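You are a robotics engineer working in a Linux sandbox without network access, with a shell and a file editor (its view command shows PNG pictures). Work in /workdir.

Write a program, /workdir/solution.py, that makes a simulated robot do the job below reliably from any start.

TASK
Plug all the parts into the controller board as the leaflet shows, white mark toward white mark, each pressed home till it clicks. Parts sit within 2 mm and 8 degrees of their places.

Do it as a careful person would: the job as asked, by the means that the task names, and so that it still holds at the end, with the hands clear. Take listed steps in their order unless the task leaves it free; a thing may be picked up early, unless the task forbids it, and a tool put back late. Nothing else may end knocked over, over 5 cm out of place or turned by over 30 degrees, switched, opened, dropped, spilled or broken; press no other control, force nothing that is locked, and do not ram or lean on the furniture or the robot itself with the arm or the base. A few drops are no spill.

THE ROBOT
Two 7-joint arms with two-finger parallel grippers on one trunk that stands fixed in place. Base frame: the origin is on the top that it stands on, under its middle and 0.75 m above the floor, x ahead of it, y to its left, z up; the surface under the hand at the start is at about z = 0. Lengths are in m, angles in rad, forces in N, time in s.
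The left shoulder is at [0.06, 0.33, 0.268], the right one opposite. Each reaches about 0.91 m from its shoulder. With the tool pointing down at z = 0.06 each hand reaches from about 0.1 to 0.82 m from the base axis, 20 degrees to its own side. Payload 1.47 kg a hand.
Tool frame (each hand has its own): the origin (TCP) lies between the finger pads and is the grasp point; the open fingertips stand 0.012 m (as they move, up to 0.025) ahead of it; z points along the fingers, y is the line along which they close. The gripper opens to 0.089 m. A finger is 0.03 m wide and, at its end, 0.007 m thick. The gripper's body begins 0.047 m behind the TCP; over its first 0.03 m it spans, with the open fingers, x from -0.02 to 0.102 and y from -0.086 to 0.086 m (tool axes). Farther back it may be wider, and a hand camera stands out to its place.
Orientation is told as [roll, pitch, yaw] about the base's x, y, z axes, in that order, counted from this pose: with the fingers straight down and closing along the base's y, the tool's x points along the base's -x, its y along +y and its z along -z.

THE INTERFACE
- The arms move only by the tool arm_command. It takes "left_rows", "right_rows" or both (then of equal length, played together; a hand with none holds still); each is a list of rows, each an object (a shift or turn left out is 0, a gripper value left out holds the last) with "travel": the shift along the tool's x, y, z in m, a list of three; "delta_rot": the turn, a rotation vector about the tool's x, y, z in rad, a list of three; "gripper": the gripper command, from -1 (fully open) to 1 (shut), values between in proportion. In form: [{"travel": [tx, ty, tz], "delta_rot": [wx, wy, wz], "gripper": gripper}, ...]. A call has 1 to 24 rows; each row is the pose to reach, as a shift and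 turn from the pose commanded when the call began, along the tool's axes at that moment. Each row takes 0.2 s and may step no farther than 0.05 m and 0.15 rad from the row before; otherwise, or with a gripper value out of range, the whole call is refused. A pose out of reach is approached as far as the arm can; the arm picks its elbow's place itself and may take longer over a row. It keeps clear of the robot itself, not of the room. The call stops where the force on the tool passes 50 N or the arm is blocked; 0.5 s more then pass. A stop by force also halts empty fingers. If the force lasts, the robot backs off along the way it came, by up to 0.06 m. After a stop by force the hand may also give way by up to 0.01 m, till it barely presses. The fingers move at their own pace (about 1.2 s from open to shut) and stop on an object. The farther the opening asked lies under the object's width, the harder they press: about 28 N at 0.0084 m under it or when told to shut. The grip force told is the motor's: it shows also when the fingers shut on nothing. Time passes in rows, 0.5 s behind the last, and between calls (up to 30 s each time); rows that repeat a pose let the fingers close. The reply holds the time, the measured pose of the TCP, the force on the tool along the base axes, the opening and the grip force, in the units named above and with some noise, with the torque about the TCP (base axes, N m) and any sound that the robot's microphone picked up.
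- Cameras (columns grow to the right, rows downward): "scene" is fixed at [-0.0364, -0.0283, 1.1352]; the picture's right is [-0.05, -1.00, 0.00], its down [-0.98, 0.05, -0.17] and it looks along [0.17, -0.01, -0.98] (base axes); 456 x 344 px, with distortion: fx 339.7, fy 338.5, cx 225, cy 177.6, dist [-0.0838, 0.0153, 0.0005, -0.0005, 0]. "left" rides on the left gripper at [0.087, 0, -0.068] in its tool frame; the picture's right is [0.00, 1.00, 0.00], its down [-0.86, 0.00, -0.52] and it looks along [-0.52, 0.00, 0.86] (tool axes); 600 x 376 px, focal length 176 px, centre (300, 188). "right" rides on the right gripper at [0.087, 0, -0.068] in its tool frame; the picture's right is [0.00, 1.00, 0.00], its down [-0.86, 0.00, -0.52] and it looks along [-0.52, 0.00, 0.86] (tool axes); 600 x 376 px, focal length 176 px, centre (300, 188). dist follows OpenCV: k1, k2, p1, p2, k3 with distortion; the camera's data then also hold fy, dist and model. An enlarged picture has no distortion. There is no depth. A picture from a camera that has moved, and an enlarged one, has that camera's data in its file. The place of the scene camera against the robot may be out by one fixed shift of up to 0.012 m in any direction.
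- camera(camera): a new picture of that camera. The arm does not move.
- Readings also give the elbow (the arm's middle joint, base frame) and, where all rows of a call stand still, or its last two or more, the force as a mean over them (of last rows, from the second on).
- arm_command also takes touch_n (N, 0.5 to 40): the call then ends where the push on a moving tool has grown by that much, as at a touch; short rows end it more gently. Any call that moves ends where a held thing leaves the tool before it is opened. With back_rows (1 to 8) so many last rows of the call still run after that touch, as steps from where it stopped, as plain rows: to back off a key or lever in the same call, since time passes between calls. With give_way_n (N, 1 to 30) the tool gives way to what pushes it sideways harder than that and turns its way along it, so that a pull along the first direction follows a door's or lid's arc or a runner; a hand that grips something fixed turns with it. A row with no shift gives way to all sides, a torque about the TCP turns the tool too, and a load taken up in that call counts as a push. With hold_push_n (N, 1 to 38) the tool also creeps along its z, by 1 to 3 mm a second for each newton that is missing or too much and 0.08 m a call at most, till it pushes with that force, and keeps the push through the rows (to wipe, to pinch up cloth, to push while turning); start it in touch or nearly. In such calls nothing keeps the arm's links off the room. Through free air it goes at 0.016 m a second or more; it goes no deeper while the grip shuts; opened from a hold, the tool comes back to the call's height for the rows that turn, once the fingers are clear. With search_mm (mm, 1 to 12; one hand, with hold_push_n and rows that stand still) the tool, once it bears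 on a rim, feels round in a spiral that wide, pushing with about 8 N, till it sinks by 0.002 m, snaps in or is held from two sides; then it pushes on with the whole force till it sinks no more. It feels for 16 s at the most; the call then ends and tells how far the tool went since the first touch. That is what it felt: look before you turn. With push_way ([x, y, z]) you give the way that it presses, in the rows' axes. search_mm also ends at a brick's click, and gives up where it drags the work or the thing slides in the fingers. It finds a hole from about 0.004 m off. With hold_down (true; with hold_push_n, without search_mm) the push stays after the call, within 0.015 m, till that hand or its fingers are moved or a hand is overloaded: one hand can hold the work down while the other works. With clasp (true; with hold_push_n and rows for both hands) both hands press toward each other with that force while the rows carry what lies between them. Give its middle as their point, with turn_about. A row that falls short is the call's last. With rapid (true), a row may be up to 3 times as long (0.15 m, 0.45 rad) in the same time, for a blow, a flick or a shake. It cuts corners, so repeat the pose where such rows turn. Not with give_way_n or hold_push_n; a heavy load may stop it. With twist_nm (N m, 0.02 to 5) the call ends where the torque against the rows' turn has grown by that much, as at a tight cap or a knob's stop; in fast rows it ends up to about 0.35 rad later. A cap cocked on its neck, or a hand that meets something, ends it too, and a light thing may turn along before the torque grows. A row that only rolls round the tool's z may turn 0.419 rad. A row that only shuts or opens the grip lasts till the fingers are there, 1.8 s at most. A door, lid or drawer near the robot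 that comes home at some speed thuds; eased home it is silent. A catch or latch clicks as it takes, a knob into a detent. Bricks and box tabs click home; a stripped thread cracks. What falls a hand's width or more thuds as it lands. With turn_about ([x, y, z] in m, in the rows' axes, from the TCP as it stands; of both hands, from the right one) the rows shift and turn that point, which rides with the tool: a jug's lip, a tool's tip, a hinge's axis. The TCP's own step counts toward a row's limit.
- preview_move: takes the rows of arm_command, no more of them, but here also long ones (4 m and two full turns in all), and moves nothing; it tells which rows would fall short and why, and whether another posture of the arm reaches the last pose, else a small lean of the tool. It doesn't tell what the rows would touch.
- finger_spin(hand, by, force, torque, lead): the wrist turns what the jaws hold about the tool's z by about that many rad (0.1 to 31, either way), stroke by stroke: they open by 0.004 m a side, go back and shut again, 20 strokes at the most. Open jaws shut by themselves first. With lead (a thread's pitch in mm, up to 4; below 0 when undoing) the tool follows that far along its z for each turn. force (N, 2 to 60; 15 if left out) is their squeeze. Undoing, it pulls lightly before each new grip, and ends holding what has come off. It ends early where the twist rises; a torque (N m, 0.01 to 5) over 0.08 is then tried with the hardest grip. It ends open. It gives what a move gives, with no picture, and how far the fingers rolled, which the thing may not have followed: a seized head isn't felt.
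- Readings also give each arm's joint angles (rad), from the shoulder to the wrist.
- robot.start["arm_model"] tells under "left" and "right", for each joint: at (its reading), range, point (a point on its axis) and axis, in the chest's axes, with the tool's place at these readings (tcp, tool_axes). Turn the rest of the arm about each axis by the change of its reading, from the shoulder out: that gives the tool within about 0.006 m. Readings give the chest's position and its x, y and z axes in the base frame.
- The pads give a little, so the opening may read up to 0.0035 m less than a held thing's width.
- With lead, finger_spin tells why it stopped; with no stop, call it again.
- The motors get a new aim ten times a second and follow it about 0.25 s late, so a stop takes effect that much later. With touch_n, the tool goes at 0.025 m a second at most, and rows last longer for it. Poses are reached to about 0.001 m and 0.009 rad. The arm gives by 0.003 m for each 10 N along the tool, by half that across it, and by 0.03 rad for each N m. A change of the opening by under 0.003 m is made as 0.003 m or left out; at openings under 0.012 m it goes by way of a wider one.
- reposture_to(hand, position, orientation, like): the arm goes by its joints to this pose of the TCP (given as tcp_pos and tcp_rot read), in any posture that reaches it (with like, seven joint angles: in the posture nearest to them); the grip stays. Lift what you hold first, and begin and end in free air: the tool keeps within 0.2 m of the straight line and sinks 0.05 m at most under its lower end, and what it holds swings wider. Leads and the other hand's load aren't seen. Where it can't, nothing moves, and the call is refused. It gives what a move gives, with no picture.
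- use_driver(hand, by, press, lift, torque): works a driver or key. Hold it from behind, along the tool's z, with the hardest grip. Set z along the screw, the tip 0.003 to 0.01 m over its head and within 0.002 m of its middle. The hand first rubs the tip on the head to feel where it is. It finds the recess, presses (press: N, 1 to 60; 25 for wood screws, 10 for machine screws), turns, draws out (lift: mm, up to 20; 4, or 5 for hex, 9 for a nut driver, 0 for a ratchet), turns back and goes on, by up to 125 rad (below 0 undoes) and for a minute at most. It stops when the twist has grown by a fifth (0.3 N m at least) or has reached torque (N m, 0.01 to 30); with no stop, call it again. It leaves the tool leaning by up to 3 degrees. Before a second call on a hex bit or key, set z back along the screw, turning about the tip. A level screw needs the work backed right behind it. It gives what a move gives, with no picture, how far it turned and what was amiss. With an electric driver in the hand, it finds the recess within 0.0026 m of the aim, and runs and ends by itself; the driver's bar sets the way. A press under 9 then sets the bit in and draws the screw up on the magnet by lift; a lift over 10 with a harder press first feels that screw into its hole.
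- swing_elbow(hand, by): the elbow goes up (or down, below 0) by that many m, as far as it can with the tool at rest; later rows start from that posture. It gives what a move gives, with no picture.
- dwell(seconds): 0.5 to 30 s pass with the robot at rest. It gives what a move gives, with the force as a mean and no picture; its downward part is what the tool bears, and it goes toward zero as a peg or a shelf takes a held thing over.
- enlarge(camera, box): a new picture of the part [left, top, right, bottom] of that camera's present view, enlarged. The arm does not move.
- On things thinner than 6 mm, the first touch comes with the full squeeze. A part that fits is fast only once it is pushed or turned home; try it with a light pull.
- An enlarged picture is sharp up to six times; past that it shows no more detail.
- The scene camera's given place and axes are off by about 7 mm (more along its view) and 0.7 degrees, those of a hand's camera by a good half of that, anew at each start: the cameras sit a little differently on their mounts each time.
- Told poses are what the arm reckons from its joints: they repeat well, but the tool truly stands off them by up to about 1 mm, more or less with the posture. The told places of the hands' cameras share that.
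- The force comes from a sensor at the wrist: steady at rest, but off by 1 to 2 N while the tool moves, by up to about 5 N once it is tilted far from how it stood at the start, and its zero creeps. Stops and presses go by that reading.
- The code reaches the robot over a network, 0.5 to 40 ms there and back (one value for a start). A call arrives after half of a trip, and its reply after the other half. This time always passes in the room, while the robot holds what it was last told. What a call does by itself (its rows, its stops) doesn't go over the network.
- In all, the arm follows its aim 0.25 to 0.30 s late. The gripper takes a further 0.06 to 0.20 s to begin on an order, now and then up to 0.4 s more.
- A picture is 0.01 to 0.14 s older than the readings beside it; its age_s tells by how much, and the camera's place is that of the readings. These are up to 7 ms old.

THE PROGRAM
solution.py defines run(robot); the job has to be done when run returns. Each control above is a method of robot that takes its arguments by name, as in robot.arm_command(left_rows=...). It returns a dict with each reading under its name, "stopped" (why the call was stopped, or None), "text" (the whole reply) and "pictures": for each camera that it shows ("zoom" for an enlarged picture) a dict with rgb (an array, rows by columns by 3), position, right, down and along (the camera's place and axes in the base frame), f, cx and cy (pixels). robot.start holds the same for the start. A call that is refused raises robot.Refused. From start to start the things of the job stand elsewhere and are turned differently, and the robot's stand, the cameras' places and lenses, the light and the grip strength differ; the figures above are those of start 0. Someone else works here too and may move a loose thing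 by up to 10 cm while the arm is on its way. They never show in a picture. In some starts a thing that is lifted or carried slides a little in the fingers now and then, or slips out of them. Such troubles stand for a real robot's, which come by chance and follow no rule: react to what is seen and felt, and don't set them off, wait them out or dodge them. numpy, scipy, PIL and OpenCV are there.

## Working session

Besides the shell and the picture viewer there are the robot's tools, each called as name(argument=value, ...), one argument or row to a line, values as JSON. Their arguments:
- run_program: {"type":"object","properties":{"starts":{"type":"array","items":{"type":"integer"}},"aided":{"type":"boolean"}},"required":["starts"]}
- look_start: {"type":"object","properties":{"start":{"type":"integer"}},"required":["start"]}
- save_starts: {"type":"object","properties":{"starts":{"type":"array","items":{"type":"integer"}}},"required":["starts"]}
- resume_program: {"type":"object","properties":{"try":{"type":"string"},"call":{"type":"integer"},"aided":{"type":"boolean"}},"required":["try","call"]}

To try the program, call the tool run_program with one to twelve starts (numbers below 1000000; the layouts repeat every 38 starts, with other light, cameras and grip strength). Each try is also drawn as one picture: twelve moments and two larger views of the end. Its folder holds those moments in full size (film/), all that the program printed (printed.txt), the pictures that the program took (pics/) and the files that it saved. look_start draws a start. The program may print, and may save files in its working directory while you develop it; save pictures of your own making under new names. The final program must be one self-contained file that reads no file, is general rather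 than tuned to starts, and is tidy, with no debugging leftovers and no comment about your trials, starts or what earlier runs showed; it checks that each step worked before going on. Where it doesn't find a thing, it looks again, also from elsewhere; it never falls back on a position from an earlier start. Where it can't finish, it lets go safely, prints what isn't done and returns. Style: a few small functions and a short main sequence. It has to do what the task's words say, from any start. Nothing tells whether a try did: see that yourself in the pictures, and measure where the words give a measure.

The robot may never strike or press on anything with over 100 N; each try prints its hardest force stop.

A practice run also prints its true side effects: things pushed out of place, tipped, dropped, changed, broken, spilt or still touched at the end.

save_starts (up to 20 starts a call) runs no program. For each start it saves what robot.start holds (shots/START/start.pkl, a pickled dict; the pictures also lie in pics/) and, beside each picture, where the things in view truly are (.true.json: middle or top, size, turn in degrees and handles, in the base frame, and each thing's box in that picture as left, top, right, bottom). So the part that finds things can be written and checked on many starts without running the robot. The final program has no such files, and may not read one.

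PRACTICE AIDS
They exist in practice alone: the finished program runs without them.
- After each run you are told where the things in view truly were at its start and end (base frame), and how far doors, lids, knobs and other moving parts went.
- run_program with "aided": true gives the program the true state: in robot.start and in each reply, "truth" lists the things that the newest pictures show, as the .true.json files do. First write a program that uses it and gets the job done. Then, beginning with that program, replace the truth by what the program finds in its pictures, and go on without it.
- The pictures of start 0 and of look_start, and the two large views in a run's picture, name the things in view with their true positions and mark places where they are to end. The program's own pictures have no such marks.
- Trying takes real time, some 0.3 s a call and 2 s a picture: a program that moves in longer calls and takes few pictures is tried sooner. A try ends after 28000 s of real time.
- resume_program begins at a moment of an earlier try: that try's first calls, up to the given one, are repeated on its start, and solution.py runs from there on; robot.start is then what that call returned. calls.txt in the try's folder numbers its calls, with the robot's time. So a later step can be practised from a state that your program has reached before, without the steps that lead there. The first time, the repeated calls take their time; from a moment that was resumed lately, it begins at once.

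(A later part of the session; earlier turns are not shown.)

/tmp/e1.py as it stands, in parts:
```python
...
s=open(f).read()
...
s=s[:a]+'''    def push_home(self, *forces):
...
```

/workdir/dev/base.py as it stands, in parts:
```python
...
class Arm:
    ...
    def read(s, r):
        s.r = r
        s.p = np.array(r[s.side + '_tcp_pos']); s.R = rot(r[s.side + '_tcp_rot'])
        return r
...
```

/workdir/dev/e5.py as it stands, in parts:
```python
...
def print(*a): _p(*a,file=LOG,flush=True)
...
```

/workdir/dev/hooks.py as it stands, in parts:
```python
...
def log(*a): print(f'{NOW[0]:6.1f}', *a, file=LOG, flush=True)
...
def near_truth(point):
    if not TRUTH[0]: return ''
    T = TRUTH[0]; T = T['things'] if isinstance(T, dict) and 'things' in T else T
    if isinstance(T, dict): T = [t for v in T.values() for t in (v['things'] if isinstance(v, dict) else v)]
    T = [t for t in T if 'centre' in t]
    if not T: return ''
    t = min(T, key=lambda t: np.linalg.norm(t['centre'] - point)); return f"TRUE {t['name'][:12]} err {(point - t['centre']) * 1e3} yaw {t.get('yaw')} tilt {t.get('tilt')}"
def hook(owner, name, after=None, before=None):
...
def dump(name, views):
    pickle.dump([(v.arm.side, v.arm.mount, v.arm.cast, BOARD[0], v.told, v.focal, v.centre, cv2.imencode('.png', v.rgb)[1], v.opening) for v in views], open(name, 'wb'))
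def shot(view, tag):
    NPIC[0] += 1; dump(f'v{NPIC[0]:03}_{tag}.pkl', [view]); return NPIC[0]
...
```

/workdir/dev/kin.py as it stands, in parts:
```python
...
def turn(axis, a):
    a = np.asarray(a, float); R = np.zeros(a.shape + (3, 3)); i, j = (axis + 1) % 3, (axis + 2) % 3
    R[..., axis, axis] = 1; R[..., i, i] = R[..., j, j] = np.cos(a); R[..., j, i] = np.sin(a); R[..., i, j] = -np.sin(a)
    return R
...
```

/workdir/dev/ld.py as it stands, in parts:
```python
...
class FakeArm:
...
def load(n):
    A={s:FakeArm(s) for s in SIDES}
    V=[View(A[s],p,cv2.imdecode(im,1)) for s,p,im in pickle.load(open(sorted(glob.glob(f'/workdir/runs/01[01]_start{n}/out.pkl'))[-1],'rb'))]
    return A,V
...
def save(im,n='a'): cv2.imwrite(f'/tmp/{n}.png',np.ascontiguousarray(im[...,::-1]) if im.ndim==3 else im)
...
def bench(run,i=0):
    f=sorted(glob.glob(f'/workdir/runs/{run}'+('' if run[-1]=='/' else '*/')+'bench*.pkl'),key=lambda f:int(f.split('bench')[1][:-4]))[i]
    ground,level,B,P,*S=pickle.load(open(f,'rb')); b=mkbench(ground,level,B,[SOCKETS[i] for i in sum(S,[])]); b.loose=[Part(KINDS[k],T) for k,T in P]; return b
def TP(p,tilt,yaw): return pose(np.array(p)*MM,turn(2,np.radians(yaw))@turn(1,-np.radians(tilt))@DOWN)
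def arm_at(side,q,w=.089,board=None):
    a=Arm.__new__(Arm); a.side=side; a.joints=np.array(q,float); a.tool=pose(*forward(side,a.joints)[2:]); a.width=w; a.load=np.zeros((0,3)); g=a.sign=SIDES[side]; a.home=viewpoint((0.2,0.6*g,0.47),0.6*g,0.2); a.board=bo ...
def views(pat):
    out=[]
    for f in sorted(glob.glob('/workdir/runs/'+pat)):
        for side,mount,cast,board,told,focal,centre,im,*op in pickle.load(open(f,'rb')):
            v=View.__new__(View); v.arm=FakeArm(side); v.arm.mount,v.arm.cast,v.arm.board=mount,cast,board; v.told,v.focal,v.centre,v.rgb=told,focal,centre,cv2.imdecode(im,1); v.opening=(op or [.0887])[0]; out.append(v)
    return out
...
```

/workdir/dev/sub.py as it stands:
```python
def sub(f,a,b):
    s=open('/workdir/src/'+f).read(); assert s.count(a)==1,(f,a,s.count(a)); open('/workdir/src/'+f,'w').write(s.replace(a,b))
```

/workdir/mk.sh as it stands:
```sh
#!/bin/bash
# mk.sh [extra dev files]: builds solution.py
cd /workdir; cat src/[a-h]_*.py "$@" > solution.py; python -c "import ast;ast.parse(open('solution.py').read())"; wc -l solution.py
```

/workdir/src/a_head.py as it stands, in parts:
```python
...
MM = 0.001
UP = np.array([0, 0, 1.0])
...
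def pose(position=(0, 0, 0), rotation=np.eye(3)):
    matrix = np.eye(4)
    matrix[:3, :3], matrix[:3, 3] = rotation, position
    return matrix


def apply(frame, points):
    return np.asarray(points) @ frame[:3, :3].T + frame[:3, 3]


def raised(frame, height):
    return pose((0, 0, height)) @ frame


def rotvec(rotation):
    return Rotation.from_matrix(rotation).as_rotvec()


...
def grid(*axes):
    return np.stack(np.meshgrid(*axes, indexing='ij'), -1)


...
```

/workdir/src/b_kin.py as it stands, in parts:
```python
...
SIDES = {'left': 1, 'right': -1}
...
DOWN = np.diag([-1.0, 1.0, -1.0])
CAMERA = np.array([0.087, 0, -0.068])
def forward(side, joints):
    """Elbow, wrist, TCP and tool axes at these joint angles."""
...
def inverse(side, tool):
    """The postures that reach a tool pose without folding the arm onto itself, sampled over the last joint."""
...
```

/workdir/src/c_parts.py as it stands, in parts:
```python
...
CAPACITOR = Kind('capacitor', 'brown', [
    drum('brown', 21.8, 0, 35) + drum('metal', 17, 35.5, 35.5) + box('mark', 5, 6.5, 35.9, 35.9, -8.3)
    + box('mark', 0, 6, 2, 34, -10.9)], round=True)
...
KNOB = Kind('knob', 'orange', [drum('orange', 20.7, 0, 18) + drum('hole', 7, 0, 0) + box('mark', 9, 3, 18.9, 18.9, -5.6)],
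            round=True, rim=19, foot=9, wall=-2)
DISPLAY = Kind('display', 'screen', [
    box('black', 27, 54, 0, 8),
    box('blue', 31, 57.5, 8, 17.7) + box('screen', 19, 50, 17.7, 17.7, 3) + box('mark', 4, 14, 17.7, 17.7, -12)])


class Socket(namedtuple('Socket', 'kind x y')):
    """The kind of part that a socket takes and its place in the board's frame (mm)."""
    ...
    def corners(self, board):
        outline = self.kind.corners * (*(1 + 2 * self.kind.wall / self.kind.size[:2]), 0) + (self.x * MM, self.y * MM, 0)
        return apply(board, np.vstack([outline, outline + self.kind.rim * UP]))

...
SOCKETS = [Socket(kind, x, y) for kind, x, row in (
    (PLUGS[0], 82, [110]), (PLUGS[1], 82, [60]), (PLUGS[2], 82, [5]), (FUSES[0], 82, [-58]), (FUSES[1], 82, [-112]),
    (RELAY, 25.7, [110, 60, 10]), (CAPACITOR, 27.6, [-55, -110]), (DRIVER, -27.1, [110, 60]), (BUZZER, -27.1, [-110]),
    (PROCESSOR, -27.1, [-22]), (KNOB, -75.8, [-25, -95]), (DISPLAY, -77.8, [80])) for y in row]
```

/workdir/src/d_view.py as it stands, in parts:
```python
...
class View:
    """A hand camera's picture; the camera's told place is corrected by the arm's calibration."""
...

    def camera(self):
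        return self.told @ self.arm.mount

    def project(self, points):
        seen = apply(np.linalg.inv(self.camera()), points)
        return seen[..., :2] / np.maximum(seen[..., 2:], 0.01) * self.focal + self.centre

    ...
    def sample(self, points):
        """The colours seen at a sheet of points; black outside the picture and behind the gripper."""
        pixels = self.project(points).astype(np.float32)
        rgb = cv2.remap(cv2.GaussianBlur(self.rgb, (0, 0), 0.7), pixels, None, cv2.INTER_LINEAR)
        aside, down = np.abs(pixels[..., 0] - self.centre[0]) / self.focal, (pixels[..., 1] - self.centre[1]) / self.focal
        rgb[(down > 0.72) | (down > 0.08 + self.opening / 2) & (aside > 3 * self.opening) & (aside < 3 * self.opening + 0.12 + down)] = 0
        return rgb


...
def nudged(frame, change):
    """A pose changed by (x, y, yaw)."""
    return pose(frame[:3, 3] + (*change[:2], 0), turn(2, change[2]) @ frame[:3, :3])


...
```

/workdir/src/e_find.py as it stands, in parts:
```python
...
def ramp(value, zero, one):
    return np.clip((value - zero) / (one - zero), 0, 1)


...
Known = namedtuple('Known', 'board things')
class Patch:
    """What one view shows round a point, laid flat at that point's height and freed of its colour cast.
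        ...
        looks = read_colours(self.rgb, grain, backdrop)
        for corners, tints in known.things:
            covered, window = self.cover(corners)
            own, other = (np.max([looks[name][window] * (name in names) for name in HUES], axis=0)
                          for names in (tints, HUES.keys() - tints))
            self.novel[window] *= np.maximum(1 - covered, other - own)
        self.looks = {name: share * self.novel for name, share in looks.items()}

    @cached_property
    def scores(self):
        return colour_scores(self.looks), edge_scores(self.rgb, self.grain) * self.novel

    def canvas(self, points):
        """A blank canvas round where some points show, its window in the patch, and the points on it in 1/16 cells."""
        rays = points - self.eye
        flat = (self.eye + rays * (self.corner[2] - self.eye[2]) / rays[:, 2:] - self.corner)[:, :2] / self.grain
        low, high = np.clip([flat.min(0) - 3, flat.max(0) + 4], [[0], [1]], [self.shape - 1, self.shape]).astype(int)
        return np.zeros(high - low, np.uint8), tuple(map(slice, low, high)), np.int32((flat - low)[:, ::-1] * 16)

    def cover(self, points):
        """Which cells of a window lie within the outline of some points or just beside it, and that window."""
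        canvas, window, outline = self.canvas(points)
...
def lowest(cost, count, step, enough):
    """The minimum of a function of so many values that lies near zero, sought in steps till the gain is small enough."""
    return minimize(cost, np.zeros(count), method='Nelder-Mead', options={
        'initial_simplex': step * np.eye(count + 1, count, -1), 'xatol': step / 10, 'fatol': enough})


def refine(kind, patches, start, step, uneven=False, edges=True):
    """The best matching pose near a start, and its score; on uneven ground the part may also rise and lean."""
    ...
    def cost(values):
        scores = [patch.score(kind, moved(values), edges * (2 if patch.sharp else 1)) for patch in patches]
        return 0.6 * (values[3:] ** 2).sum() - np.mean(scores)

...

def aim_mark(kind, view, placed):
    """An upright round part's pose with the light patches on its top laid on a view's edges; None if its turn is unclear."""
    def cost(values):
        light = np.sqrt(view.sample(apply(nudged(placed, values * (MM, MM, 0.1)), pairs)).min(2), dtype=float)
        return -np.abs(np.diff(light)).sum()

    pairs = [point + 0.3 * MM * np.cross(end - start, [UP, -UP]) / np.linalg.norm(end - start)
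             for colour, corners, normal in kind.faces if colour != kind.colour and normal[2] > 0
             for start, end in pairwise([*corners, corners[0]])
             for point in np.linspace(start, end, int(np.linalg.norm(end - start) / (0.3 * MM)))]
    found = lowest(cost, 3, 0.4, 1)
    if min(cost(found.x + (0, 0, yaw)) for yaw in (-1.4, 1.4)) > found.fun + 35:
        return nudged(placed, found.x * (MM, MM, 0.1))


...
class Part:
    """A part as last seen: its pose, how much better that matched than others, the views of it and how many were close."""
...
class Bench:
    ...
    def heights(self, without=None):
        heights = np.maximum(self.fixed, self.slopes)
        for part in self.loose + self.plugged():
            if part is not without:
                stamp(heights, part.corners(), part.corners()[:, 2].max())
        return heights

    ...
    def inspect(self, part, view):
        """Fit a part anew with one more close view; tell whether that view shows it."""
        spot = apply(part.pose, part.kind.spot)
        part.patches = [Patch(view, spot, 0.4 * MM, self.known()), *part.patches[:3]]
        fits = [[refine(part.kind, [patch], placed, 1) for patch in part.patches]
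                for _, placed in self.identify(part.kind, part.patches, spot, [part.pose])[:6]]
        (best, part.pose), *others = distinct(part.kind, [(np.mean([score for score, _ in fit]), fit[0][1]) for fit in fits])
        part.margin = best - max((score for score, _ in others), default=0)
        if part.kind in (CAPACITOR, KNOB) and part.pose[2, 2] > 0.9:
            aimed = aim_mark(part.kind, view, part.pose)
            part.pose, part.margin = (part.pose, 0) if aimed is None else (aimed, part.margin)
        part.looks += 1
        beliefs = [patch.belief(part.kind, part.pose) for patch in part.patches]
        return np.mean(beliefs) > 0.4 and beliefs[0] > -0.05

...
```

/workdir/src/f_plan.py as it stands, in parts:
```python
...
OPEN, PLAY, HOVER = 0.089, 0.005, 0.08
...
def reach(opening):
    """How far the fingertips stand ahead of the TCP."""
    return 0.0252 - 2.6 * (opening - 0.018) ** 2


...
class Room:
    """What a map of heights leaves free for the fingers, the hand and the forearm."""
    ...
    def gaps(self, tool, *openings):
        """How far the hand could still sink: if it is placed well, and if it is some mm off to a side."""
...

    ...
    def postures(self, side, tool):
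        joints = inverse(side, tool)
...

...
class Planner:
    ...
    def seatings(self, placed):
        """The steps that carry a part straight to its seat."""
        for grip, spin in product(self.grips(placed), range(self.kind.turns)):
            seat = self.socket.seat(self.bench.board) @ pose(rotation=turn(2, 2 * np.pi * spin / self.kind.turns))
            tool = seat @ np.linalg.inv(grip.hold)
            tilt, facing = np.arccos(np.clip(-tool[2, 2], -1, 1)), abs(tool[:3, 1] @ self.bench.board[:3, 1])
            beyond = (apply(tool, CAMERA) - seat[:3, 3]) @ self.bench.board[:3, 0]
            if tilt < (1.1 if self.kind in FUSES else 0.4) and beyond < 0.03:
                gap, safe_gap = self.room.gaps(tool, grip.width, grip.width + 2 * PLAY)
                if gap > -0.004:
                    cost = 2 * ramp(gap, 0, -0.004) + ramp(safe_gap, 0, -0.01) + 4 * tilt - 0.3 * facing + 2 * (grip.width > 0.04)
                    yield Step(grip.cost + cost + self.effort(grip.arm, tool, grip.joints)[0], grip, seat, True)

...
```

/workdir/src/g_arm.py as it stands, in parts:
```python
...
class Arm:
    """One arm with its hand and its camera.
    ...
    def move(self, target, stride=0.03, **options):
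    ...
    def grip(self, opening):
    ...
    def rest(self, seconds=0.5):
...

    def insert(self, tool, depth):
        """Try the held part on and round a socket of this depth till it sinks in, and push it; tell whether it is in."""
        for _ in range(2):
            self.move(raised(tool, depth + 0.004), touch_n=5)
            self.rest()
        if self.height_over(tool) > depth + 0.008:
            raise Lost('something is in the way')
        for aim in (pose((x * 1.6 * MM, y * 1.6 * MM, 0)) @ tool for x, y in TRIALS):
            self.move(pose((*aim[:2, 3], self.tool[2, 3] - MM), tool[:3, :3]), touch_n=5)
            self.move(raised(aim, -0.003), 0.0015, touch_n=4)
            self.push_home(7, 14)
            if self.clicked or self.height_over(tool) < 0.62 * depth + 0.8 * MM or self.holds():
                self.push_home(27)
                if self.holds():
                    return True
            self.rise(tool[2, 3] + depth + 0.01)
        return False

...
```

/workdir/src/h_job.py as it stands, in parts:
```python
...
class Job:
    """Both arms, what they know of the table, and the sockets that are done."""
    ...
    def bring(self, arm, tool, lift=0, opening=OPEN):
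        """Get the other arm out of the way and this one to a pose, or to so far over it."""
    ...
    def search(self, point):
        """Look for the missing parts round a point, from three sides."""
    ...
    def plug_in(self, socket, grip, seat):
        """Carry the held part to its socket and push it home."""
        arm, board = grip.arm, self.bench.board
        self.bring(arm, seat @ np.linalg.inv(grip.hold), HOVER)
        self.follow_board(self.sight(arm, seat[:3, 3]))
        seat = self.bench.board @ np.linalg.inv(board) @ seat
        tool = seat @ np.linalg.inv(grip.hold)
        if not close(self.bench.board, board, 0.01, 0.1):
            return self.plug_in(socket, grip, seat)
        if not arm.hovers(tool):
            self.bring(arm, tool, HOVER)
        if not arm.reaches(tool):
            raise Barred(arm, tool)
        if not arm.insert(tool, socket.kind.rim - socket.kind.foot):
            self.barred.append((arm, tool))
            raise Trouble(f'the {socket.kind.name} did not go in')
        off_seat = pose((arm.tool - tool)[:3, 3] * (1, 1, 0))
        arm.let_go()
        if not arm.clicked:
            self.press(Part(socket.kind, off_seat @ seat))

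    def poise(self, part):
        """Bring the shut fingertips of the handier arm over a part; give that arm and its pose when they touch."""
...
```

View /tmp/a.png

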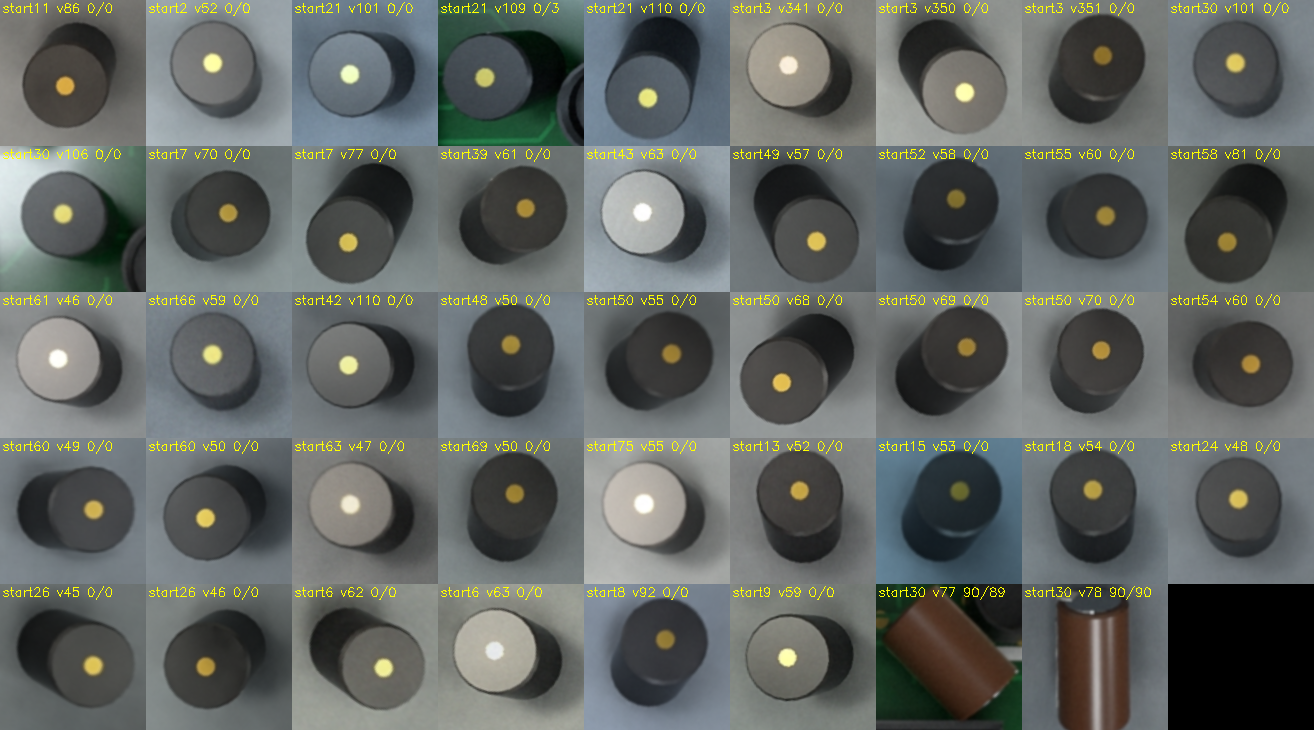

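```bash
cd /workdir && grep -E "SIGHT.*TRUE orange.*yaw (-97|-13|-143|135|154|71|74)" runs/02[4-7]*/log.txt | cut -c1-170; cat > /tmp/t.py <<'E'
exec(open('/workdir/dev/ld.py').read())
import re
ims=[views('027_start9/v039_board.pkl')[0].rgb, views('027_start32/v048_board.pkl')[0].rgb]
for r in ('027_start9','027_start18','027_start27'):
  for l in open(f'/workdir/runs/{r}/log.txt'):
    if m:=re.search(r'SIGHT v(\d+).*TRUE orange',l): ims.append(views(f'{r}/v{int(m[1]):03}_board.pkl')[0].rgb)
save(np.vstack([np.hstack(ims[:2]),np.hstack(ims[2:4])]))
E
timeout 100 python /tmp/t.py
```

```text
runs/025_start42/log.txt:2868.0 SIGHT v118 (8, array([0.8, 0. , 0. ])) TRUE orange point err [-0.9 -0.   0.2] yaw -97.0 tilt 2
runs/026_start9/log.txt:1913.3 SIGHT v76 (5, array([ 0.1, -0.4,  0. ])) TRUE orange point err [-0.3 -0.3  0.1] yaw 74.0 tilt 180
runs/026_start9/log.txt:2323.0 SIGHT v92 (6, array([ 0.1, -0.2,  0. ])) TRUE orange point err [-0.3  0.5 -0. ] yaw -143.0 tilt 179
runs/026_start9/log.txt:2539.6 SIGHT v97 (7, array([0.8, 1. , 0. ])) TRUE orange point err [-0.3  0.6  0.4] yaw 135.0 tilt 180
runs/026_start9/log.txt:2758.8 SIGHT v102 (6, array([ 0.2, -0.2,  0. ])) TRUE orange point err [ 0.4 -0.4  0.9] yaw 154.0 tilt 180
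runs/026_start9/log.txt:2982.0 SIGHT v107 (7, array([-0. ,  0.4,  0. ])) TRUE orange point err [-1.2 -0.8  0.9] yaw 71.0 tilt 180
runs/026_start9/log.txt:3191.9 SIGHT v112 (6, array([-0.1, -0.1,  0. ])) TRUE orange point err [ 0.5 -0.1  0.1] yaw -13.0 tilt 180
```

View /tmp/a.png

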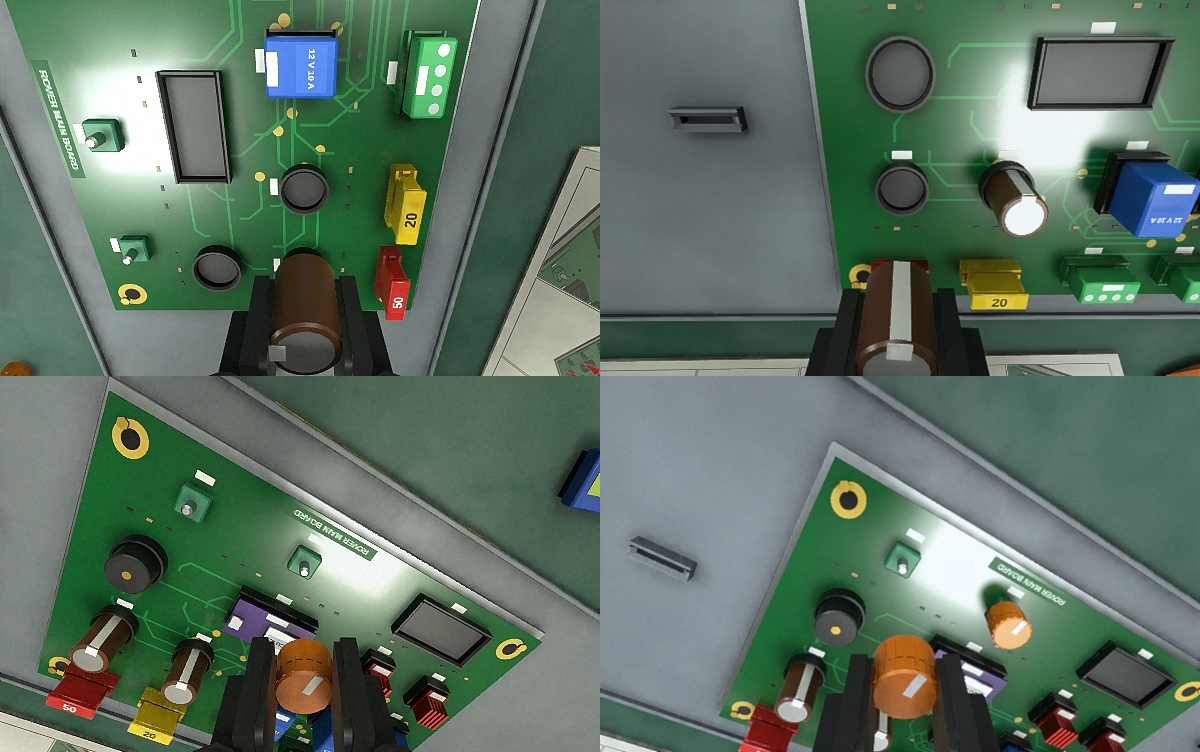

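```bash
cd /workdir && cat > dev/t_held.py <<'E'
exec(open('/workdir/dev/ld.py').read())
import re
EYE=pose(CAMERA,Rotation.from_matrix(np.array([[0,1,0],[-.857,0,-.515],[-.515,0,.857]]).T).as_matrix())
S=pickle.load(open('/workdir/shots/0/start.pkl','rb')); a=FakeArm('left')
EYE=np.linalg.inv(pose(S['left_tcp_pos'],Rotation.from_euler('xyz',S['left_tcp_rot']).as_matrix()@DOWN))@View(a,S['pictures']['left'],None).told
def vec(s): return np.array([float(x) for x in s.split()])
def cases():
    for f in sorted(glob.glob('/workdir/runs/02[4-7]*/log.txt')):
        L=open(f).read().split('\n'); r=f.split('/')[-2]
        for i,l in enumerate(L):
            m=re.search(r'SIGHT v(\d+) \(.*TRUE (orange|smoo).* err \[(.*)\] yaw (\S+) tilt (\S+)',l)
            if m and 'HOME' in L[i+1] and float(m[5])<30:
                v=views(f'{r}/v{int(m[1]):03}_board.pkl')[0]
                if v.rgb.shape[0]!=376: continue
                kind=KNOB if m[2]=='orange' else CAPACITOR; home=vec(re.search(r'\[(.*)\]',L[i+1])[1])*MM
                seat=min((s.seat(v.arm.board) for s in SOCKETS if s.kind is kind),key=lambda T:np.linalg.norm(T[:3,3]-home))
                tool=v.told@np.linalg.inv(EYE); v.opening=OPEN
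                yield r,int(m[1]),kind,v,pose(tool[:3,3]-home)@seat,float(m[4])+90,vec(m[3])
def yaw(T): return np.degrees(np.arctan2(T[1,0],T[0,0])) if T is not None else np.nan
if __name__=='__main__':
    E=[];ims=[]
    for r,n,kind,v,T,true,err in cases():
        top=v.project(apply(T,kind.corners[kind.corners[:,2]>.017])); cut=top[:,1].max()>374
        t=time.time()
        P=Patch(v,apply(T,kind.size*UP),.4*MM,Known(v.arm.board,[]))
        T1=refine(kind,[P],T,1)[1]; T2=aim_mark(kind,v,T1); T3=aim_mark(kind,v,T)
        e=np.array([yaw(T),yaw(T1),yaw(T2),yaw(T3)])-true
        if not cut: E.append(e)
        if not cut and (not (np.abs(e[[0,2]])<2).all()):
            print(r,n,kind.name,true,e,(T1-T)[:2,3]*1e3,err,'%.1fs'%(time.time()-t))
            im=v.rgb.copy(); c=top.mean(0).astype(int); im=cv2.resize(cv2.getRectSubPix(im,(100,100),tuple(map(float,c))),None,fx=2.5,fy=2.5); ims.append(im)
    E=np.array(E); print(len(E),'sd',np.nanstd(E,0),'max',np.nanmax(np.abs(E),0),'none',np.isnan(E).sum(0))
    ims=ims[:20]; ims+=[ims[0]*0]*(-len(ims)%5); save(np.vstack([np.hstack(ims[i:i+5]) for i in range(0,len(ims),5)]))
E
timeout 400 python dev/t_held.py
```

```text
024_start49 66 knob 0.0 [0.37 3.62 3.15  nan] [-0.31 -2.42] [1.5 0.8 0.9] 0.1s
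025_start48 57 knob 0.0 [-0.26 -0.37   nan   nan] [-0.16  0.85] [-1.1  1.6  0.1] 0.1s
025_start69 55 knob -1.0 [1.21 3.59 2.13 0.75] [-0.82  2.47] [-0.3 -0.4  0.5] 0.1s
027_start34 58 knob 1.0 [-1.02  3.91   nan   nan] [-2.54  0.87] [-1.3  0.1  0.1] 0.1s
30 sd [0.67 1.74 1.01 0.67] max [1.21 6.5  3.15 1.68] none [0 0 2 3]
```

```bash
cd /workdir && python - <<'E'
exec(open('dev/sub.py').read())
sub('d_view.py','''    def camera(self):
''','''    @cached_property
    def smooth(self):
        return cv2.GaussianBlur(self.rgb, (0, 0), 0.7)

    def camera(self):
''')
sub('d_view.py','cv2.remap(cv2.GaussianBlur(self.rgb, (0, 0), 0.7), pixels','cv2.remap(self.smooth, pixels')
sub('e_find.py','''def aim_mark(kind, view, placed):
    """An upright round part's pose with the light patches on its top laid on a view's edges; None if its turn is unclear."""
''','''def aim_mark(kind, view, placed, slack=0):
    """An upright round part's pose, within so many mm, that lays the patches on its top on a view's edges; None if unclear."""
''')
sub('e_find.py','''    found = lowest(cost, 3, 0.4, 1)
    if min(cost(found.x + (0, 0, yaw)) for yaw in (-1.4, 1.4)) > found.fun + 35:
        return nudged(placed, found.x * (MM, MM, 0.1))
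''','''    steps = np.arange(-slack, slack + 0.1, 0.5)
    start = min(grid(steps, steps, steps[::2] / 2).reshape(-1, 3), key=cost)
    best = start + lowest(lambda values: cost(start + values), 3, 0.4, 1).x
    if min(cost(best + (0, 0, yaw)) for yaw in (-1.4, 1.4)) > cost(best) + 35:
        return nudged(placed, best * (MM, MM, 0.1))
''')
s=open('dev/t_held.py').read()
s=s.replace("T2=aim_mark(kind,v,T1); T3=aim_mark(kind,v,T)","T2=aim_mark(kind,v,T,4); T3=aim_mark(kind,v,T)").replace("top[:,1].max()>374","top[:,1].max()>380").replace("(T1-T)[:2,3]*1e3","T2 is not None and (T2-T)[:2,3]*1e3")
open('dev/t_held.py','w').write(s)
E
timeout 400 python dev/t_held.py
```

```text
024_start49 66 knob 0.0 [0.37 3.62 2.33  nan] [-0.22 -2.5 ] [1.5 0.8 0.9] 0.3s
025_start48 57 knob 0.0 [-0.26 -0.37   nan   nan] False [-1.1  1.6  0.1] 0.2s
027_start9 39 capacitor 1.0 [-0.85 -1.57 -3.75 -3.63] [0.18 0.13] [0.1 1.1 0.7] 0.5s
31 sd [0.67 1.8  1.05 0.91] max [1.21 6.5  3.75 3.63] none [0 0 1 3]
```

View /tmp/a.png

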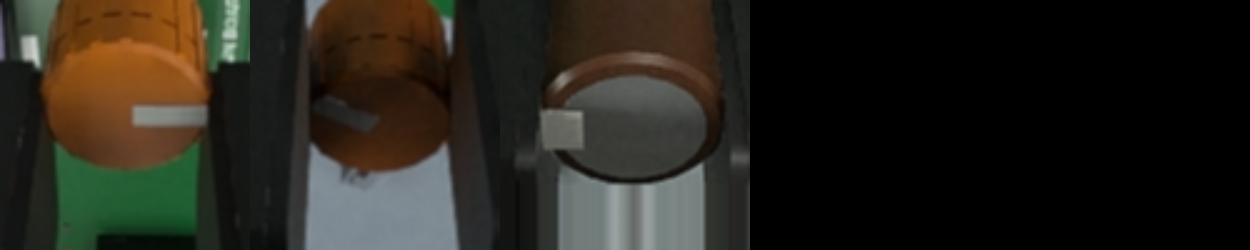

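```bash
cd /workdir && cat > /tmp/t.py <<'E'
__name__='x'; exec(open('/workdir/dev/t_held.py').read())
R=[]
for r,n,kind,v,T,true,err in cases():
    top=v.project(apply(T,kind.corners[kind.corners[:,2]>.017]))
    if top[:,1].max()>386: continue
    v.rgb=np.pad(v.rgb,((0,40),(0,0),(0,0)),mode='edge')
    c=apply(np.linalg.inv(T),v.camera()[:3,3]); T2=aim_mark(kind,v,T,4)
    R.append((kind.name,round(np.degrees(np.arctan2(-c[1],-c[0]))),r,n,true,round(yaw(T2)-true,1),int(top[:,1].max())))
for x in sorted(R): print(*x)
E
timeout 300 python /tmp/t.py
```

```text
capacitor -89 026_start9 40 1.0 nan 385
capacitor -89 027_start9 39 1.0 -3.7 376
capacitor -63 025_start54 51 0.0 -0.8 338
capacitor -61 025_start75 46 0.0 0.0 385
capacitor -59 024_start66 52 1.0 -1.0 353
capacitor -34 024_start55 44 1.0 -0.8 332
capacitor -31 026_start26 32 0.0 0.1 346
capacitor 32 026_start8 84 3.0 -0.1 382
capacitor 89 024_start39 39 -1.0 nan 384
knob -62 025_start69 55 -1.0 0.1 333
knob -61 025_start54 65 0.0 nan 383
knob -58 025_start48 57 0.0 nan 343
knob -36 024_start55 68 0.0 0.3 283
knob -32 025_start75 62 -1.0 -0.3 285
knob -29 024_start61 51 1.0 -0.6 383
knob -29 027_start34 58 1.0 -0.2 373
knob -27 026_start24 53 0.0 0.5 287
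knob -4 024_start58 88 2.0 -0.8 288
knob -4 026_start15 63 0.0 1.1 347
knob -3 026_start13 57 1.0 -0.1 289
knob -3 026_start13 59 0.0 0.2 299
knob -2 027_start35 67 1.0 -1.1 283
knob -1 024_start39 69 0.0 0.3 325
knob -1 026_start26 51 1.0 -0.3 342
knob -1 027_start27 72 0.0 -0.4 331
knob 0 027_start32 66 0.0 0.2 332
knob 1 024_start43 68 1.0 0.2 297
knob 2 025_start63 58 -1.0 1.7 351
knob 2 026_start18 62 0.0 1.1 304
knob 6 026_start6 68 0.0 0.0 279
knob 30 026_start8 105 1.0 -0.9 350
knob 30 027_start9 57 0.0 0.3 340
knob 31 024_start66 64 0.0 -1.4 289
knob 31 027_start18 78 0.0 -0.2 348
knob 58 025_start50 77 -1.0 0.5 385
knob 59 027_start29 61 -1.0 -0.1 364
knob 89 024_start49 66 0.0 2.3 340
knob 123 024_start52 65 1.0 0.8 286
```

```bash
cd /workdir && python - <<'E'
exec(open('dev/sub.py').read())
sub('g_arm.py','''    def insert(self, tool, depth):
        """Try the held part on and round a socket of this depth till it sinks in, and push it; tell whether it is in."""
        for _ in range(2):
            self.move(raised(tool, depth + 0.004), touch_n=5)
            self.rest()
''','''    def approach(self, tool, depth):
        """Lower the held part to just over a socket of this depth."""
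        self.move(raised(tool, depth + 0.004), touch_n=5)
        self.rest()

    def twist(self, kind, hold):
        """How a marked round part has turned on its axis from the way it was held, as far as the camera can tell."""
        placed = self.tool @ hold
        view = self.look(apply(placed, kind.size * UP), 4)
        view.opening = OPEN  # Nothing between the fingers is to be blanked.
        seen = aim_mark(kind, view, placed, 4)
        return np.eye(4) if seen is None else pose(rotation=placed[:3, :3].T @ seen[:3, :3])

    def insert(self, tool, depth):
        """Try the held part on and round a socket of this depth till it sinks in, and push it; tell whether it is in."""
        self.approach(tool, depth)
''')
sub('h_job.py','''        arm, board = grip.arm, self.bench.board
        self.bring(arm, seat''','''        arm, board, depth = grip.arm, self.bench.board, socket.kind.rim - socket.kind.foot
        self.bring(arm, seat''')
sub('h_job.py','''        if not arm.insert(tool, socket.kind.rim - socket.kind.foot):
''','''        arm.approach(tool, depth)
        if socket.kind in DIALS:
            tool = seat @ np.linalg.inv(grip.hold @ arm.twist(socket.kind, grip.hold))
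        if not arm.insert(tool, depth):
''')
sub('c_parts.py','''17.7, 17.7, -12)])
''','''17.7, 17.7, -12)])
# These have a mark but fit their sockets in any turn.
DIALS = [CAPACITOR, KNOB]
''')
sub('e_find.py','part.kind in (CAPACITOR, KNOB)','part.kind in DIALS')
sub('f_plan.py','''                    cost = 2 * ramp(gap, 0, -0.004) + ramp(safe_gap, 0, -0.01) + 4 * tilt - 0.3 * facing + 2 * (grip.width > 0.04)
''','''                    cost = (2 * ramp(gap, 0, -0.004) + ramp(safe_gap, 0, -0.01) + 4 * tilt + 2 * (grip.width > 0.04)
                            - 0.3 * facing + (self.kind in DIALS) * ramp(facing, 0.6, 0))
''')
E
cat >> dev/hooks.py <<'E'
_look = Arm.look
def look(arm, point, zoom): LAST[0] = _look(arm, point, zoom); return LAST[0]
LAST = [None]; Arm.look = look
def after_twist(r, t, arm, kind, hold):
    T = arm.tool @ hold; n = shot(LAST[0], 'held'); pickle.dump((kind.name, T), open(f'h{n:03}.pkl', 'wb'))
    log(f'TWIST v{n} {t:.1f}s', kind.name, 'by %.1f' % np.degrees(rotvec(r[:3, :3])[2]), 'to %.1f' % (np.degrees(rotvec((T @ r)[:3, :3])[2]) - 90), near_truth(apply(T, kind.middle)))
hook(Arm, 'twist', after_twist)
E
for r in 027_start29 027_start32; do n=$(W=260 ./lg.sh $r | grep -v REFUSED | grep -n -m1 "stops so far" | cut -d: -f1); W=260 ./lg.sh $r | grep -v REFUSED | sed -n "$((n-14)),$((n+6))p"; echo; done
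```

```text
461.9 #266 l [299.7 34.3 115.3] F [0.5 0.3 0. ] w 28.8 
464.9 #267 rep l [344.7 98.4 151.8] F [0.4 -0.2 0.1] w 28.8 [0.3 -0.5 0.6 2.9 -1.5 0.4 1.7] 
466.3 #270 rep l [369.1 80.4 166.5] F [0.1 -0.3 0.1] w 28.8 [0.1 -0.5 0.7 2.8 -1.7 0.2 1.2] 
467.5 #271 rep l [386.2 85.2 163.9] F [-0.2 0. 0.3] w 28.8 [-0.3 -0.5 0.9 2.7 -1.9 -0. 0.7] 
469.5 #272 rep l [388.8 162.9 129.7] F [0.2 -0.1 0. ] w 28.8 [-0.9 -0.6 1.2 2.5 -2.3 -0.5 -0.3] 
470.5 SIGHT v15 (4, array([0.7, -0.3, 0. ])) TRUE yellow plug- err [1.4 -0.2 0.8] yaw 90.0 tilt 1
470.5 HOME [389.7 162.4 49.4]
473.9 #276 l [390.2 162.2 60.4] F [0.2 -0.1 -0.4] w 28.8 T5} 
475.7 #278 l [389.2 162.5 60.4] F [0.3 -0.1 0.1] w 28.8 T5} 
477.4 #280 l [390. 162.4 58.8] F [0.3 -0.3 -0.1] w 28.8 T5} 
478.9 #281 l [389. 161.8 55.3] F [0. -0.8 -0.2] w 28.8 T4} TOUCH 
481.5 #282 l [388.7 161.6 54.1] F [0. -0.6 3.9] w 28.8 P7} 
484.0 #283 l [388.1 161.6 51. ] F [-3.2 0.7 18. ] w 28.8 P14} 
486.6 #284 l [385.2 162.1 46.9] F [8.6 -4.2 6.3] w 28.8 P27} heard: snap
489.3 #285 l [384.8 161.8 46.9] F [-2.3 0.1 4.6] w 28.8 P11} stopped in row 10 (left hand): the force on the tool passed its limit at 57 N (the readings are from after the stop) stops so far: 1, the hardest at 57 N | stopped in row 10 (left hand): the force on
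489.3 INSERT True click [-4.9 -0.6 -2.5]
490.8 #286 l [384.7 161.8 46.8] F [0.3 -0.1 0.1] w 38.8 stops so far: 1, the hardest at 57 N
492.0 #287 l [384.8 162.3 126.4] F [-0.4 -0.5 -0.2] w 38.8 stops so far: 1, the hardest at 57 N
492.0 FILLED yellow fuse True
492.0 PLAN 4.7s red fuse left c 11.9 w 31.0 ([104.6 -119.9 27.5] tilt 0 yaw 28) -> spot ([320. -80. 33.2] tilt 0 yaw 28)
499.0 #288 rep l [374.6 -99.5 267.6] F [0.2 -0.2 0. ] w 38.8 [0.2 -0.2 0.7 2.4 -1.1 0.2 -0.8] stops so far: 1, the hardest at 57 N

576.7 #314 r [523.8 -389.1 107.3] F [1. -2.2 -4.6] w 37.5 
580.5 #315 r [523.5 -388.9 28.3] F [1.3 -2. -4.6] w 37.5 T7} 
581.9 #316 r [523.5 -388.8 28.3] F [1.2 -2. -4.3] w 28.8 
583.1 #317 r [523.9 -389.7 106.9] F [1.1 -2. -5. ] w 28.8 
585.8 #318 rep r [494.9 -231.7 197.3] F [0.1 0.8 0.7] w 28.8 [0.4 0.2 -0.1 1.9 -0.2 1.4 -2. ] 
588.1 #319 rep r [389.4 7.7 125.5] F [-1.7 -2.3 -0.7] w 28.8 [1.4 0. -0.5 2.4 -0.9 0.5 -1.5] 
589.1 SIGHT v17 (3, array([-0.2, 0.2, 0. ])) TRUE red plug-in err [1.3 -0.5 1.9] yaw -90.0 tilt 1
589.1 HOME [389.4 7.7 46.1]
592.6 #323 r [389.5 7.7 56.7] F [-1.7 -2.2 -0.4] w 28.8 T5} 
594.4 #325 r [389.1 8. 57.7] F [-1.8 -2.3 -0.6] w 28.8 T5} 
596.2 #327 r [389.2 7.9 56.8] F [-1.8 -2.3 -0.5] w 28.8 T5} 
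597.9 #328 r [389.1 7.5 53.1] F [-1.7 -2.4 -0.7] w 28.8 T4} TOUCH 
600.6 #329 r [388.5 7.2 51.1] F [-2.1 -3.9 7.3] w 28.8 P7} 
603.2 #330 r [388.1 7.3 49.4] F [-2.9 -3.7 13.7] w 28.8 P14} 
604.2 #331 r [388.1 7.3 46.8] F [-1.6 -2. -0.8] w 28.8 P27} stopped in row 3 (right hand): the force on the tool passed its limit at 50 N (the readings are from after the stop) stops so far: 1, the hardest at 50 N | stopped in row 3 (right hand): the force on 
604.2 !! insert Barred ([388.1 7.3 46.8] tilt 33 yaw -0)
604.2 PUTBACK
605.6 #332 r [388.3 6.8 130.4] F [-2.1 -2.4 -0.2] w 28.8 stops so far: 1, the hardest at 50 N
608.5 #333 rep r [493.4 -240. 204. ] F [0.2 0.8 1.3] w 28.8 [0.4 0.2 -0.1 1.9 -0.2 1.4 -1.9] stops so far: 1, the hardest at 50 N
610.4 #334 rep r [523.6 -388.5 108.3] F [1.4 -2. -4.6] w 28.8 [-0.7 0.8 0.4 1.4 0.3 1.7 -2.5] stops so far: 1, the hardest at 50 N
614.3 #336 r [523.7 -388.8 28.4] F [0.5 -1.8 -1.7] w 28.8 T5} stops so far: 1, the hardest at 50 N
```

```bash
cd /workdir && sed -i "s/^hook(Job, 'press'.*/hook(Job, 'press', None, lambda j, p: log('PRESS top', (p.pose[2, 3] + p.kind.size[2] + reach(0)) * 1e3))/" dev/hooks.py && ./mk.sh dev/hooks.py && python -m pyflakes solution.py 2>/dev/null | head; cat dev/t_loop.py | head -60; grep -n "def plug_in" -A62 src/h_job.py
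```

```text
1715 solution.py
exec(open('dev/ld.py').read())
exec(open('dev/t_plan.py').read().split("\n",1)[1].split("if __name__")[0])
def settle(kind,T):
    rests=[np.eye(3),turn(1,np.pi)]+[kind.lying(turn(2,s)) for s in np.arange(24 if kind.round else 4)*2*np.pi/(24 if kind.round else 4)]
    up=max((r[2] for r in rests),key=lambda u:u@T[2,:3]); top=T[:3,:3]@up; ax=np.cross(top,UP); n=np.linalg.norm(ax)
    R=Rotation.from_rotvec(ax/max(n,1e-9)*np.arcsin(min(n,1))).as_matrix()@T[:3,:3]; m=apply(T,kind.middle)
    return kind.resting(R,m[0],m[1],apply(T,kind.corners)[:,2].min())
rng=np.random.default_rng(int(sys.argv[2]))
b=bench(sys.argv[1]); A=[FakeArm(s) for s in SIDES]; L=list(b.loose)
for name in sys.argv[3:]:
    kind=next(k for n,k in KINDS.items() if n.startswith(name)); so=next(s for s in SOCKETS if s.kind is kind)
    b.seated=SOCKETS[:SOCKETS.index(so)]; rest_=[p for p in L if p.kind not in [s.kind for s in b.seated]]; p=next(p for p in rest_ if p.kind is kind); b.loose=rest_; m=p.middle(); T0=p.pose
    for rest in kind.rests[1:]:
        p.pose=kind.resting(turn(2,rng.uniform(0,6.28))@rest,m[0],m[1],TRAY_FLOOR); print(name,'----')
        for _ in range(6):
            t=time.time(); st=Planner(b,A,p,so,[]).plan()
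            print(f"  {desc(p)[10:-4]} {time.time()-t:.1f}s",st and sdesc(st,p.pose)[:85],flush=True)
            if st is None or st.seats: break
            p.pose=settle(kind,st.goal)
    p.pose=T0
132:    def plug_in(self, socket, grip, seat):
133-        """Carry the held part to its socket and push it home."""
134-        arm, board, depth = grip.arm, self.bench.board, socket.kind.rim - socket.kind.foot
135-        self.bring(arm, seat @ np.linalg.inv(grip.hold), HOVER)
136-        self.follow_board(self.sight(arm, seat[:3, 3]))
137-        seat = self.bench.board @ np.linalg.inv(board) @ seat
138-        tool = seat @ np.linalg.inv(grip.hold)
139-        if not close(self.bench.board, board, 0.01, 0.1):
140-            return self.plug_in(socket, grip, seat)
141-        if not arm.hovers(tool):
142-            self.bring(arm, tool, HOVER)
143-        if not arm.reaches(tool):
144-            raise Barred(arm, tool)
145-        arm.approach(tool, depth)
146-        if socket.kind in DIALS:
147-            tool = seat @ np.linalg.inv(grip.hold @ arm.twist(socket.kind, grip.hold))
148-        if not arm.insert(tool, depth):
149-            self.barred.append((arm, tool))
150-            raise Trouble(f'the {socket.kind.name} did not go in')
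151-        off_seat = pose((arm.tool - tool)[:3, 3] * (1, 1, 0))
152-        arm.let_go()
153-        if not arm.clicked:
154-            self.press(Part(socket.kind, off_seat @ seat))
155-
156-    def poise(self, part):
157-        """Bring the shut fingertips of the handier arm over a part; give that arm and its pose when they touch."""
158-        def effort(way):
159-            arm, tool = way
160-            return strain(inverse(arm.side, tool), arm.joints).min(initial=np.inf) + 5 * arm.parked()
161-
162-        top = raised(part.pose, part.kind.size[2] + reach(0))
163-        tools = [top @ pose(rotation=turn(2, yaw) @ DOWN) for yaw in np.arange(4) * np.pi / 2]
164-        for arm, tool in sorted(product(self.arms, tools), key=effort):
165-            with suppress(Barred):
166-                self.bring(arm, tool, 0.04, opening=0)
167-                return arm, tool
168-        raise Trouble(f'the {part.kind.name} is out of reach of the fingertips')
169-
170-    def press(self, part):
171-        """Press a part that sits in its socket harder than the grip can, with the shut fingertips."""
172-        self.bench.loose.append(part)
173-        arm, tool = self.poise(part)
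174-        self.bench.loose.remove(part)
175-        arm.move(raised(tool, 0.01), touch_n=5)
176-        if arm.move(raised(tool, -0.005), 0.0015, touch_n=4) and arm.height_over(tool) < 0.0055:
177-            arm.push_home(20, 30, 38, 38)
178-        arm.rise(tool[2, 3] + HOVER)
179-        if not arm.clicked:
180-            raise Trouble(f'the {part.kind.name} did not click')
181-
182-    def put_back(self, part, grip):
183-        """After a failed step, return a part that is still held, or else lower it where it is; get the hand clear."""
184-        arm = grip.arm
185-        with suppress(Trouble):
186-            arm.rise(0.13)
187-            if len(arm.load):
188-                return self.set_down(part.kind, grip, part.pose)
189-        self.suspect(arm.tool[:3, 3])
190-        with suppress(Trouble):
191-            if len(arm.load):
192-                arm.move(raised(arm.tool, 0.02 - arm.tool[2, 3]), touch_n=5)
193-                arm.let_go()
194-        arm.rise(0.13)
```

```bash
cd /workdir && cat > /tmp/t.py <<'E'
exec(open('/workdir/dev/ld.py').read())
b=bench('027_start33/'); b.seated=SOCKETS[:-1]; b.loose=[]
job=Job.__new__(Job); job.bench=b
L=arm_at('left',[-0.9,-0.2,-0.1,1.8,-0.1,1.8,2.8]); L.tool=L.home
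R=arm_at('right',[1.,0.3,0.3,2.,0,0.4,-0.3],.04); T=TP((201.4,245.7,132.9),-20,-90); Q=inverse('right',T); R.joints=Q[np.abs(Q-R.joints).max(1).argmin()]; R.tool=T
job.arms=[L,R]
def rp(s,j,tool=None,h=3): s.joints=j; s.tool=pose(*forward(s.side,j)[2:]); print(s.side,s.tool[:3,3]*1e3,j)
def gp(s,o): s.width=o
Arm.reposture=rp; Arm.grip=gp
p=Part(DISPLAY,SOCKETS[-1].seat(b.board)); b.loose.append(p)
t=time.time(); print(job.poise(p)[0].side,time.time()-t)
E
timeout 100 python /tmp/t.py
```

```text
right [ 402.1  -264.71  375.03] [ 0.19 -0.2   0.    1.8   0.    1.8   1.28]
right [ 259.22 -640.52  386.07] [-0.84 -0.19 -0.1   1.76 -0.08  1.76  2.8 ]
Traceback (most recent call last):
  File "/tmp/t.py", line 11, in <module>
    t=time.time(); print(job.poise(p)[0].side,time.time()-t)
                         ~~~~~~~~~^^^
  File "/workdir/src/h_job.py", line 168, in poise
    raise Trouble(f'the {part.kind.name} is out of reach of the fingertips')
Trouble: the display is out of reach of the fingertips
```

```bash
cd /workdir && cat > /tmp/t2.py <<'E'
exec(open('/tmp/t.py').read().rsplit('\n',2)[0])
room=Room(b.heights()); top=raised(p.pose,p.kind.size[2])
for tilt in (0,.2,.35,-.2,-.35):
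  for yaw in np.arange(8)*45:
    tool=top@pose(rotation=turn(2,np.radians(yaw))@turn(1,tilt)@DOWN)@pose((0,0,-reach(0)))
    print(tilt,yaw,[(len(inverse(s,tool)),len(room.postures(s,tool)),len(room.postures(s,raised(tool,.04)))) for s in SIDES],np.array(room.gaps(raised(tool,.04),0)))
E
timeout 100 python /tmp/t2.py; grep -h -m1 "SEEK survey" runs/02[4-7]*/log.txt | sed 's/.*board//; s/missing.*//' | sort | tr '\n' ' '
```

```text
0 0 [(0, 0, 0), (58, 14, 15)] [-0.18 -0.19]
0 45 [(0, 0, 0), (43, 14, 14)] [0.04 0.04]
0 90 [(0, 0, 0), (43, 13, 14)] [0.04 0.04]
0 135 [(0, 0, 0), (58, 13, 14)] [0.04 0.04]
0 180 [(0, 0, 0), (54, 12, 13)] [0.04 0.04]
0 225 [(0, 0, 0), (58, 14, 14)] [0.04 0.04]
0 270 [(0, 0, 0), (58, 13, 14)] [0.04 0.04]
0 315 [(0, 0, 0), (53, 12, 13)] [-0.18 -0.19]
0.2 0 [(32, 32, 28), (58, 33, 32)] [-0.15 -0.15]
0.2 45 [(0, 0, 0), (39, 14, 15)] [0.04 0.04]
0.2 90 [(0, 0, 0), (38, 0, 0)] [0.04 0.04]
0.2 135 [(0, 0, 0), (55, 0, 0)] [-0.17 -0.18]
0.2 180 [(0, 0, 0), (58, 0, 0)] [-0.17 -0.18]
0.2 225 [(0, 0, 0), (97, 25, 28)] [0.04 0.04]
0.2 270 [(2, 2, 0), (92, 40, 41)] [0.04 0.04]
0.2 315 [(36, 36, 40), (88, 51, 43)] [-0.16 -0.17]
0.35 0 [(107, 84, 84), (54, 38, 41)] [0.03 0.03]
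0.35 45 [(24, 24, 12), (42, 19, 26)] [0.03 0.03]
0.35 90 [(0, 0, 0), (32, 0, 0)] [0.03 0.03]
0.35 135 [(0, 0, 0), (53, 0, 0)] [-0.19 -0.19]
0.35 180 [(0, 0, 0), (63, 0, 0)] [-0.19 -0.19]
0.35 225 [(0, 0, 0), (114, 31, 32)] [0.03 0.03]
0.35 270 [(40, 40, 48), (127, 63, 58)] [0.03 0.03]
0.35 315 [(122, 101, 110), (105, 81, 76)] [0.03 0.03]
-0.2 0 [(0, 0, 0), (62, 0, 0)] [-0.2  -0.21]
-0.2 45 [(0, 0, 0), (91, 29, 27)] [0.04 0.04]
-0.2 90 [(2, 2, 0), (98, 31, 27)] [0.04 0.04]
-0.2 135 [(28, 28, 32), (85, 47, 44)] [0.04 0.04]
-0.2 180 [(18, 18, 18), (58, 34, 34)] [0.04 0.04]
-0.2 225 [(0, 0, 0), (51, 12, 13)] [0.04 0.04]
-0.2 270 [(0, 0, 0), (53, 0, 0)] [0.04 0.04]
-0.2 315 [(0, 0, 0), (52, 0, 0)] [-0.2  -0.21]
-0.35 0 [(0, 0, 0), (62, 0, 0)] [-0.22 -0.22]
-0.35 45 [(0, 0, 0), (115, 31, 30)] [0.03 0.03]
-0.35 90 [(37, 37, 52), (123, 47, 43)] [0.03 0.03]
-0.35 135 [(118, 99, 103), (102, 84, 81)] [0.03 0.03]
-0.35 180 [(92, 70, 70), (56, 39, 42)] [0.03 0.03]
-0.35 225 [(23, 23, 12), (52, 17, 22)] [0.03 0.03]
-0.35 270 [(0, 0, 0), (58, 0, 0)] [0.03 0.03]
-0.35 315 [(0, 0, 0), (55, 0, 0)] [-0.22 -0.22]
 [ 329.7 -179.9   17. ]   [ 329.8 -180.4   17. ]   [279.4 -80.5  17. ]   [279.5  20.9  17. ]   [280.4  20.3  17. ]   [280.5 -30.   17. ]   [280.9 170.2  17. ]   [313.  102.2  17. ]   [328.5 219.5  17. ]   [329.4  20.7  17. ]   [329.5 219.5  17. ]   [329.9 120.6  17. ]   [329.9 120.6  17. ]   [330.  -79.6  17. ]   [330.  120.3  17. ]   [330.  220.3  17. ]   [330.3 119.5  17. ]   [330.3 220.8  17. ]   [330.4  19.9  17. ]   [330.4  21.   17. ]   [330.4 120.4  17. ]   [330.4 120.7  17. ]   [330.5 -79.9  17. ]   [330.5 219.3  17. ]   [330.6  20.4  17. ]   [330.6 219.9  17. ]   [330.7 220.1  17. ]   [330.8  19.   17. ]   [330.8 119.4  17. ]   [330.9  20.3  17. ]   [331.  219.7  17. ]   [331.7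 220.7  17. ]   [343.2 106.8  17. ]   [344.1 106.   17. ]  
```

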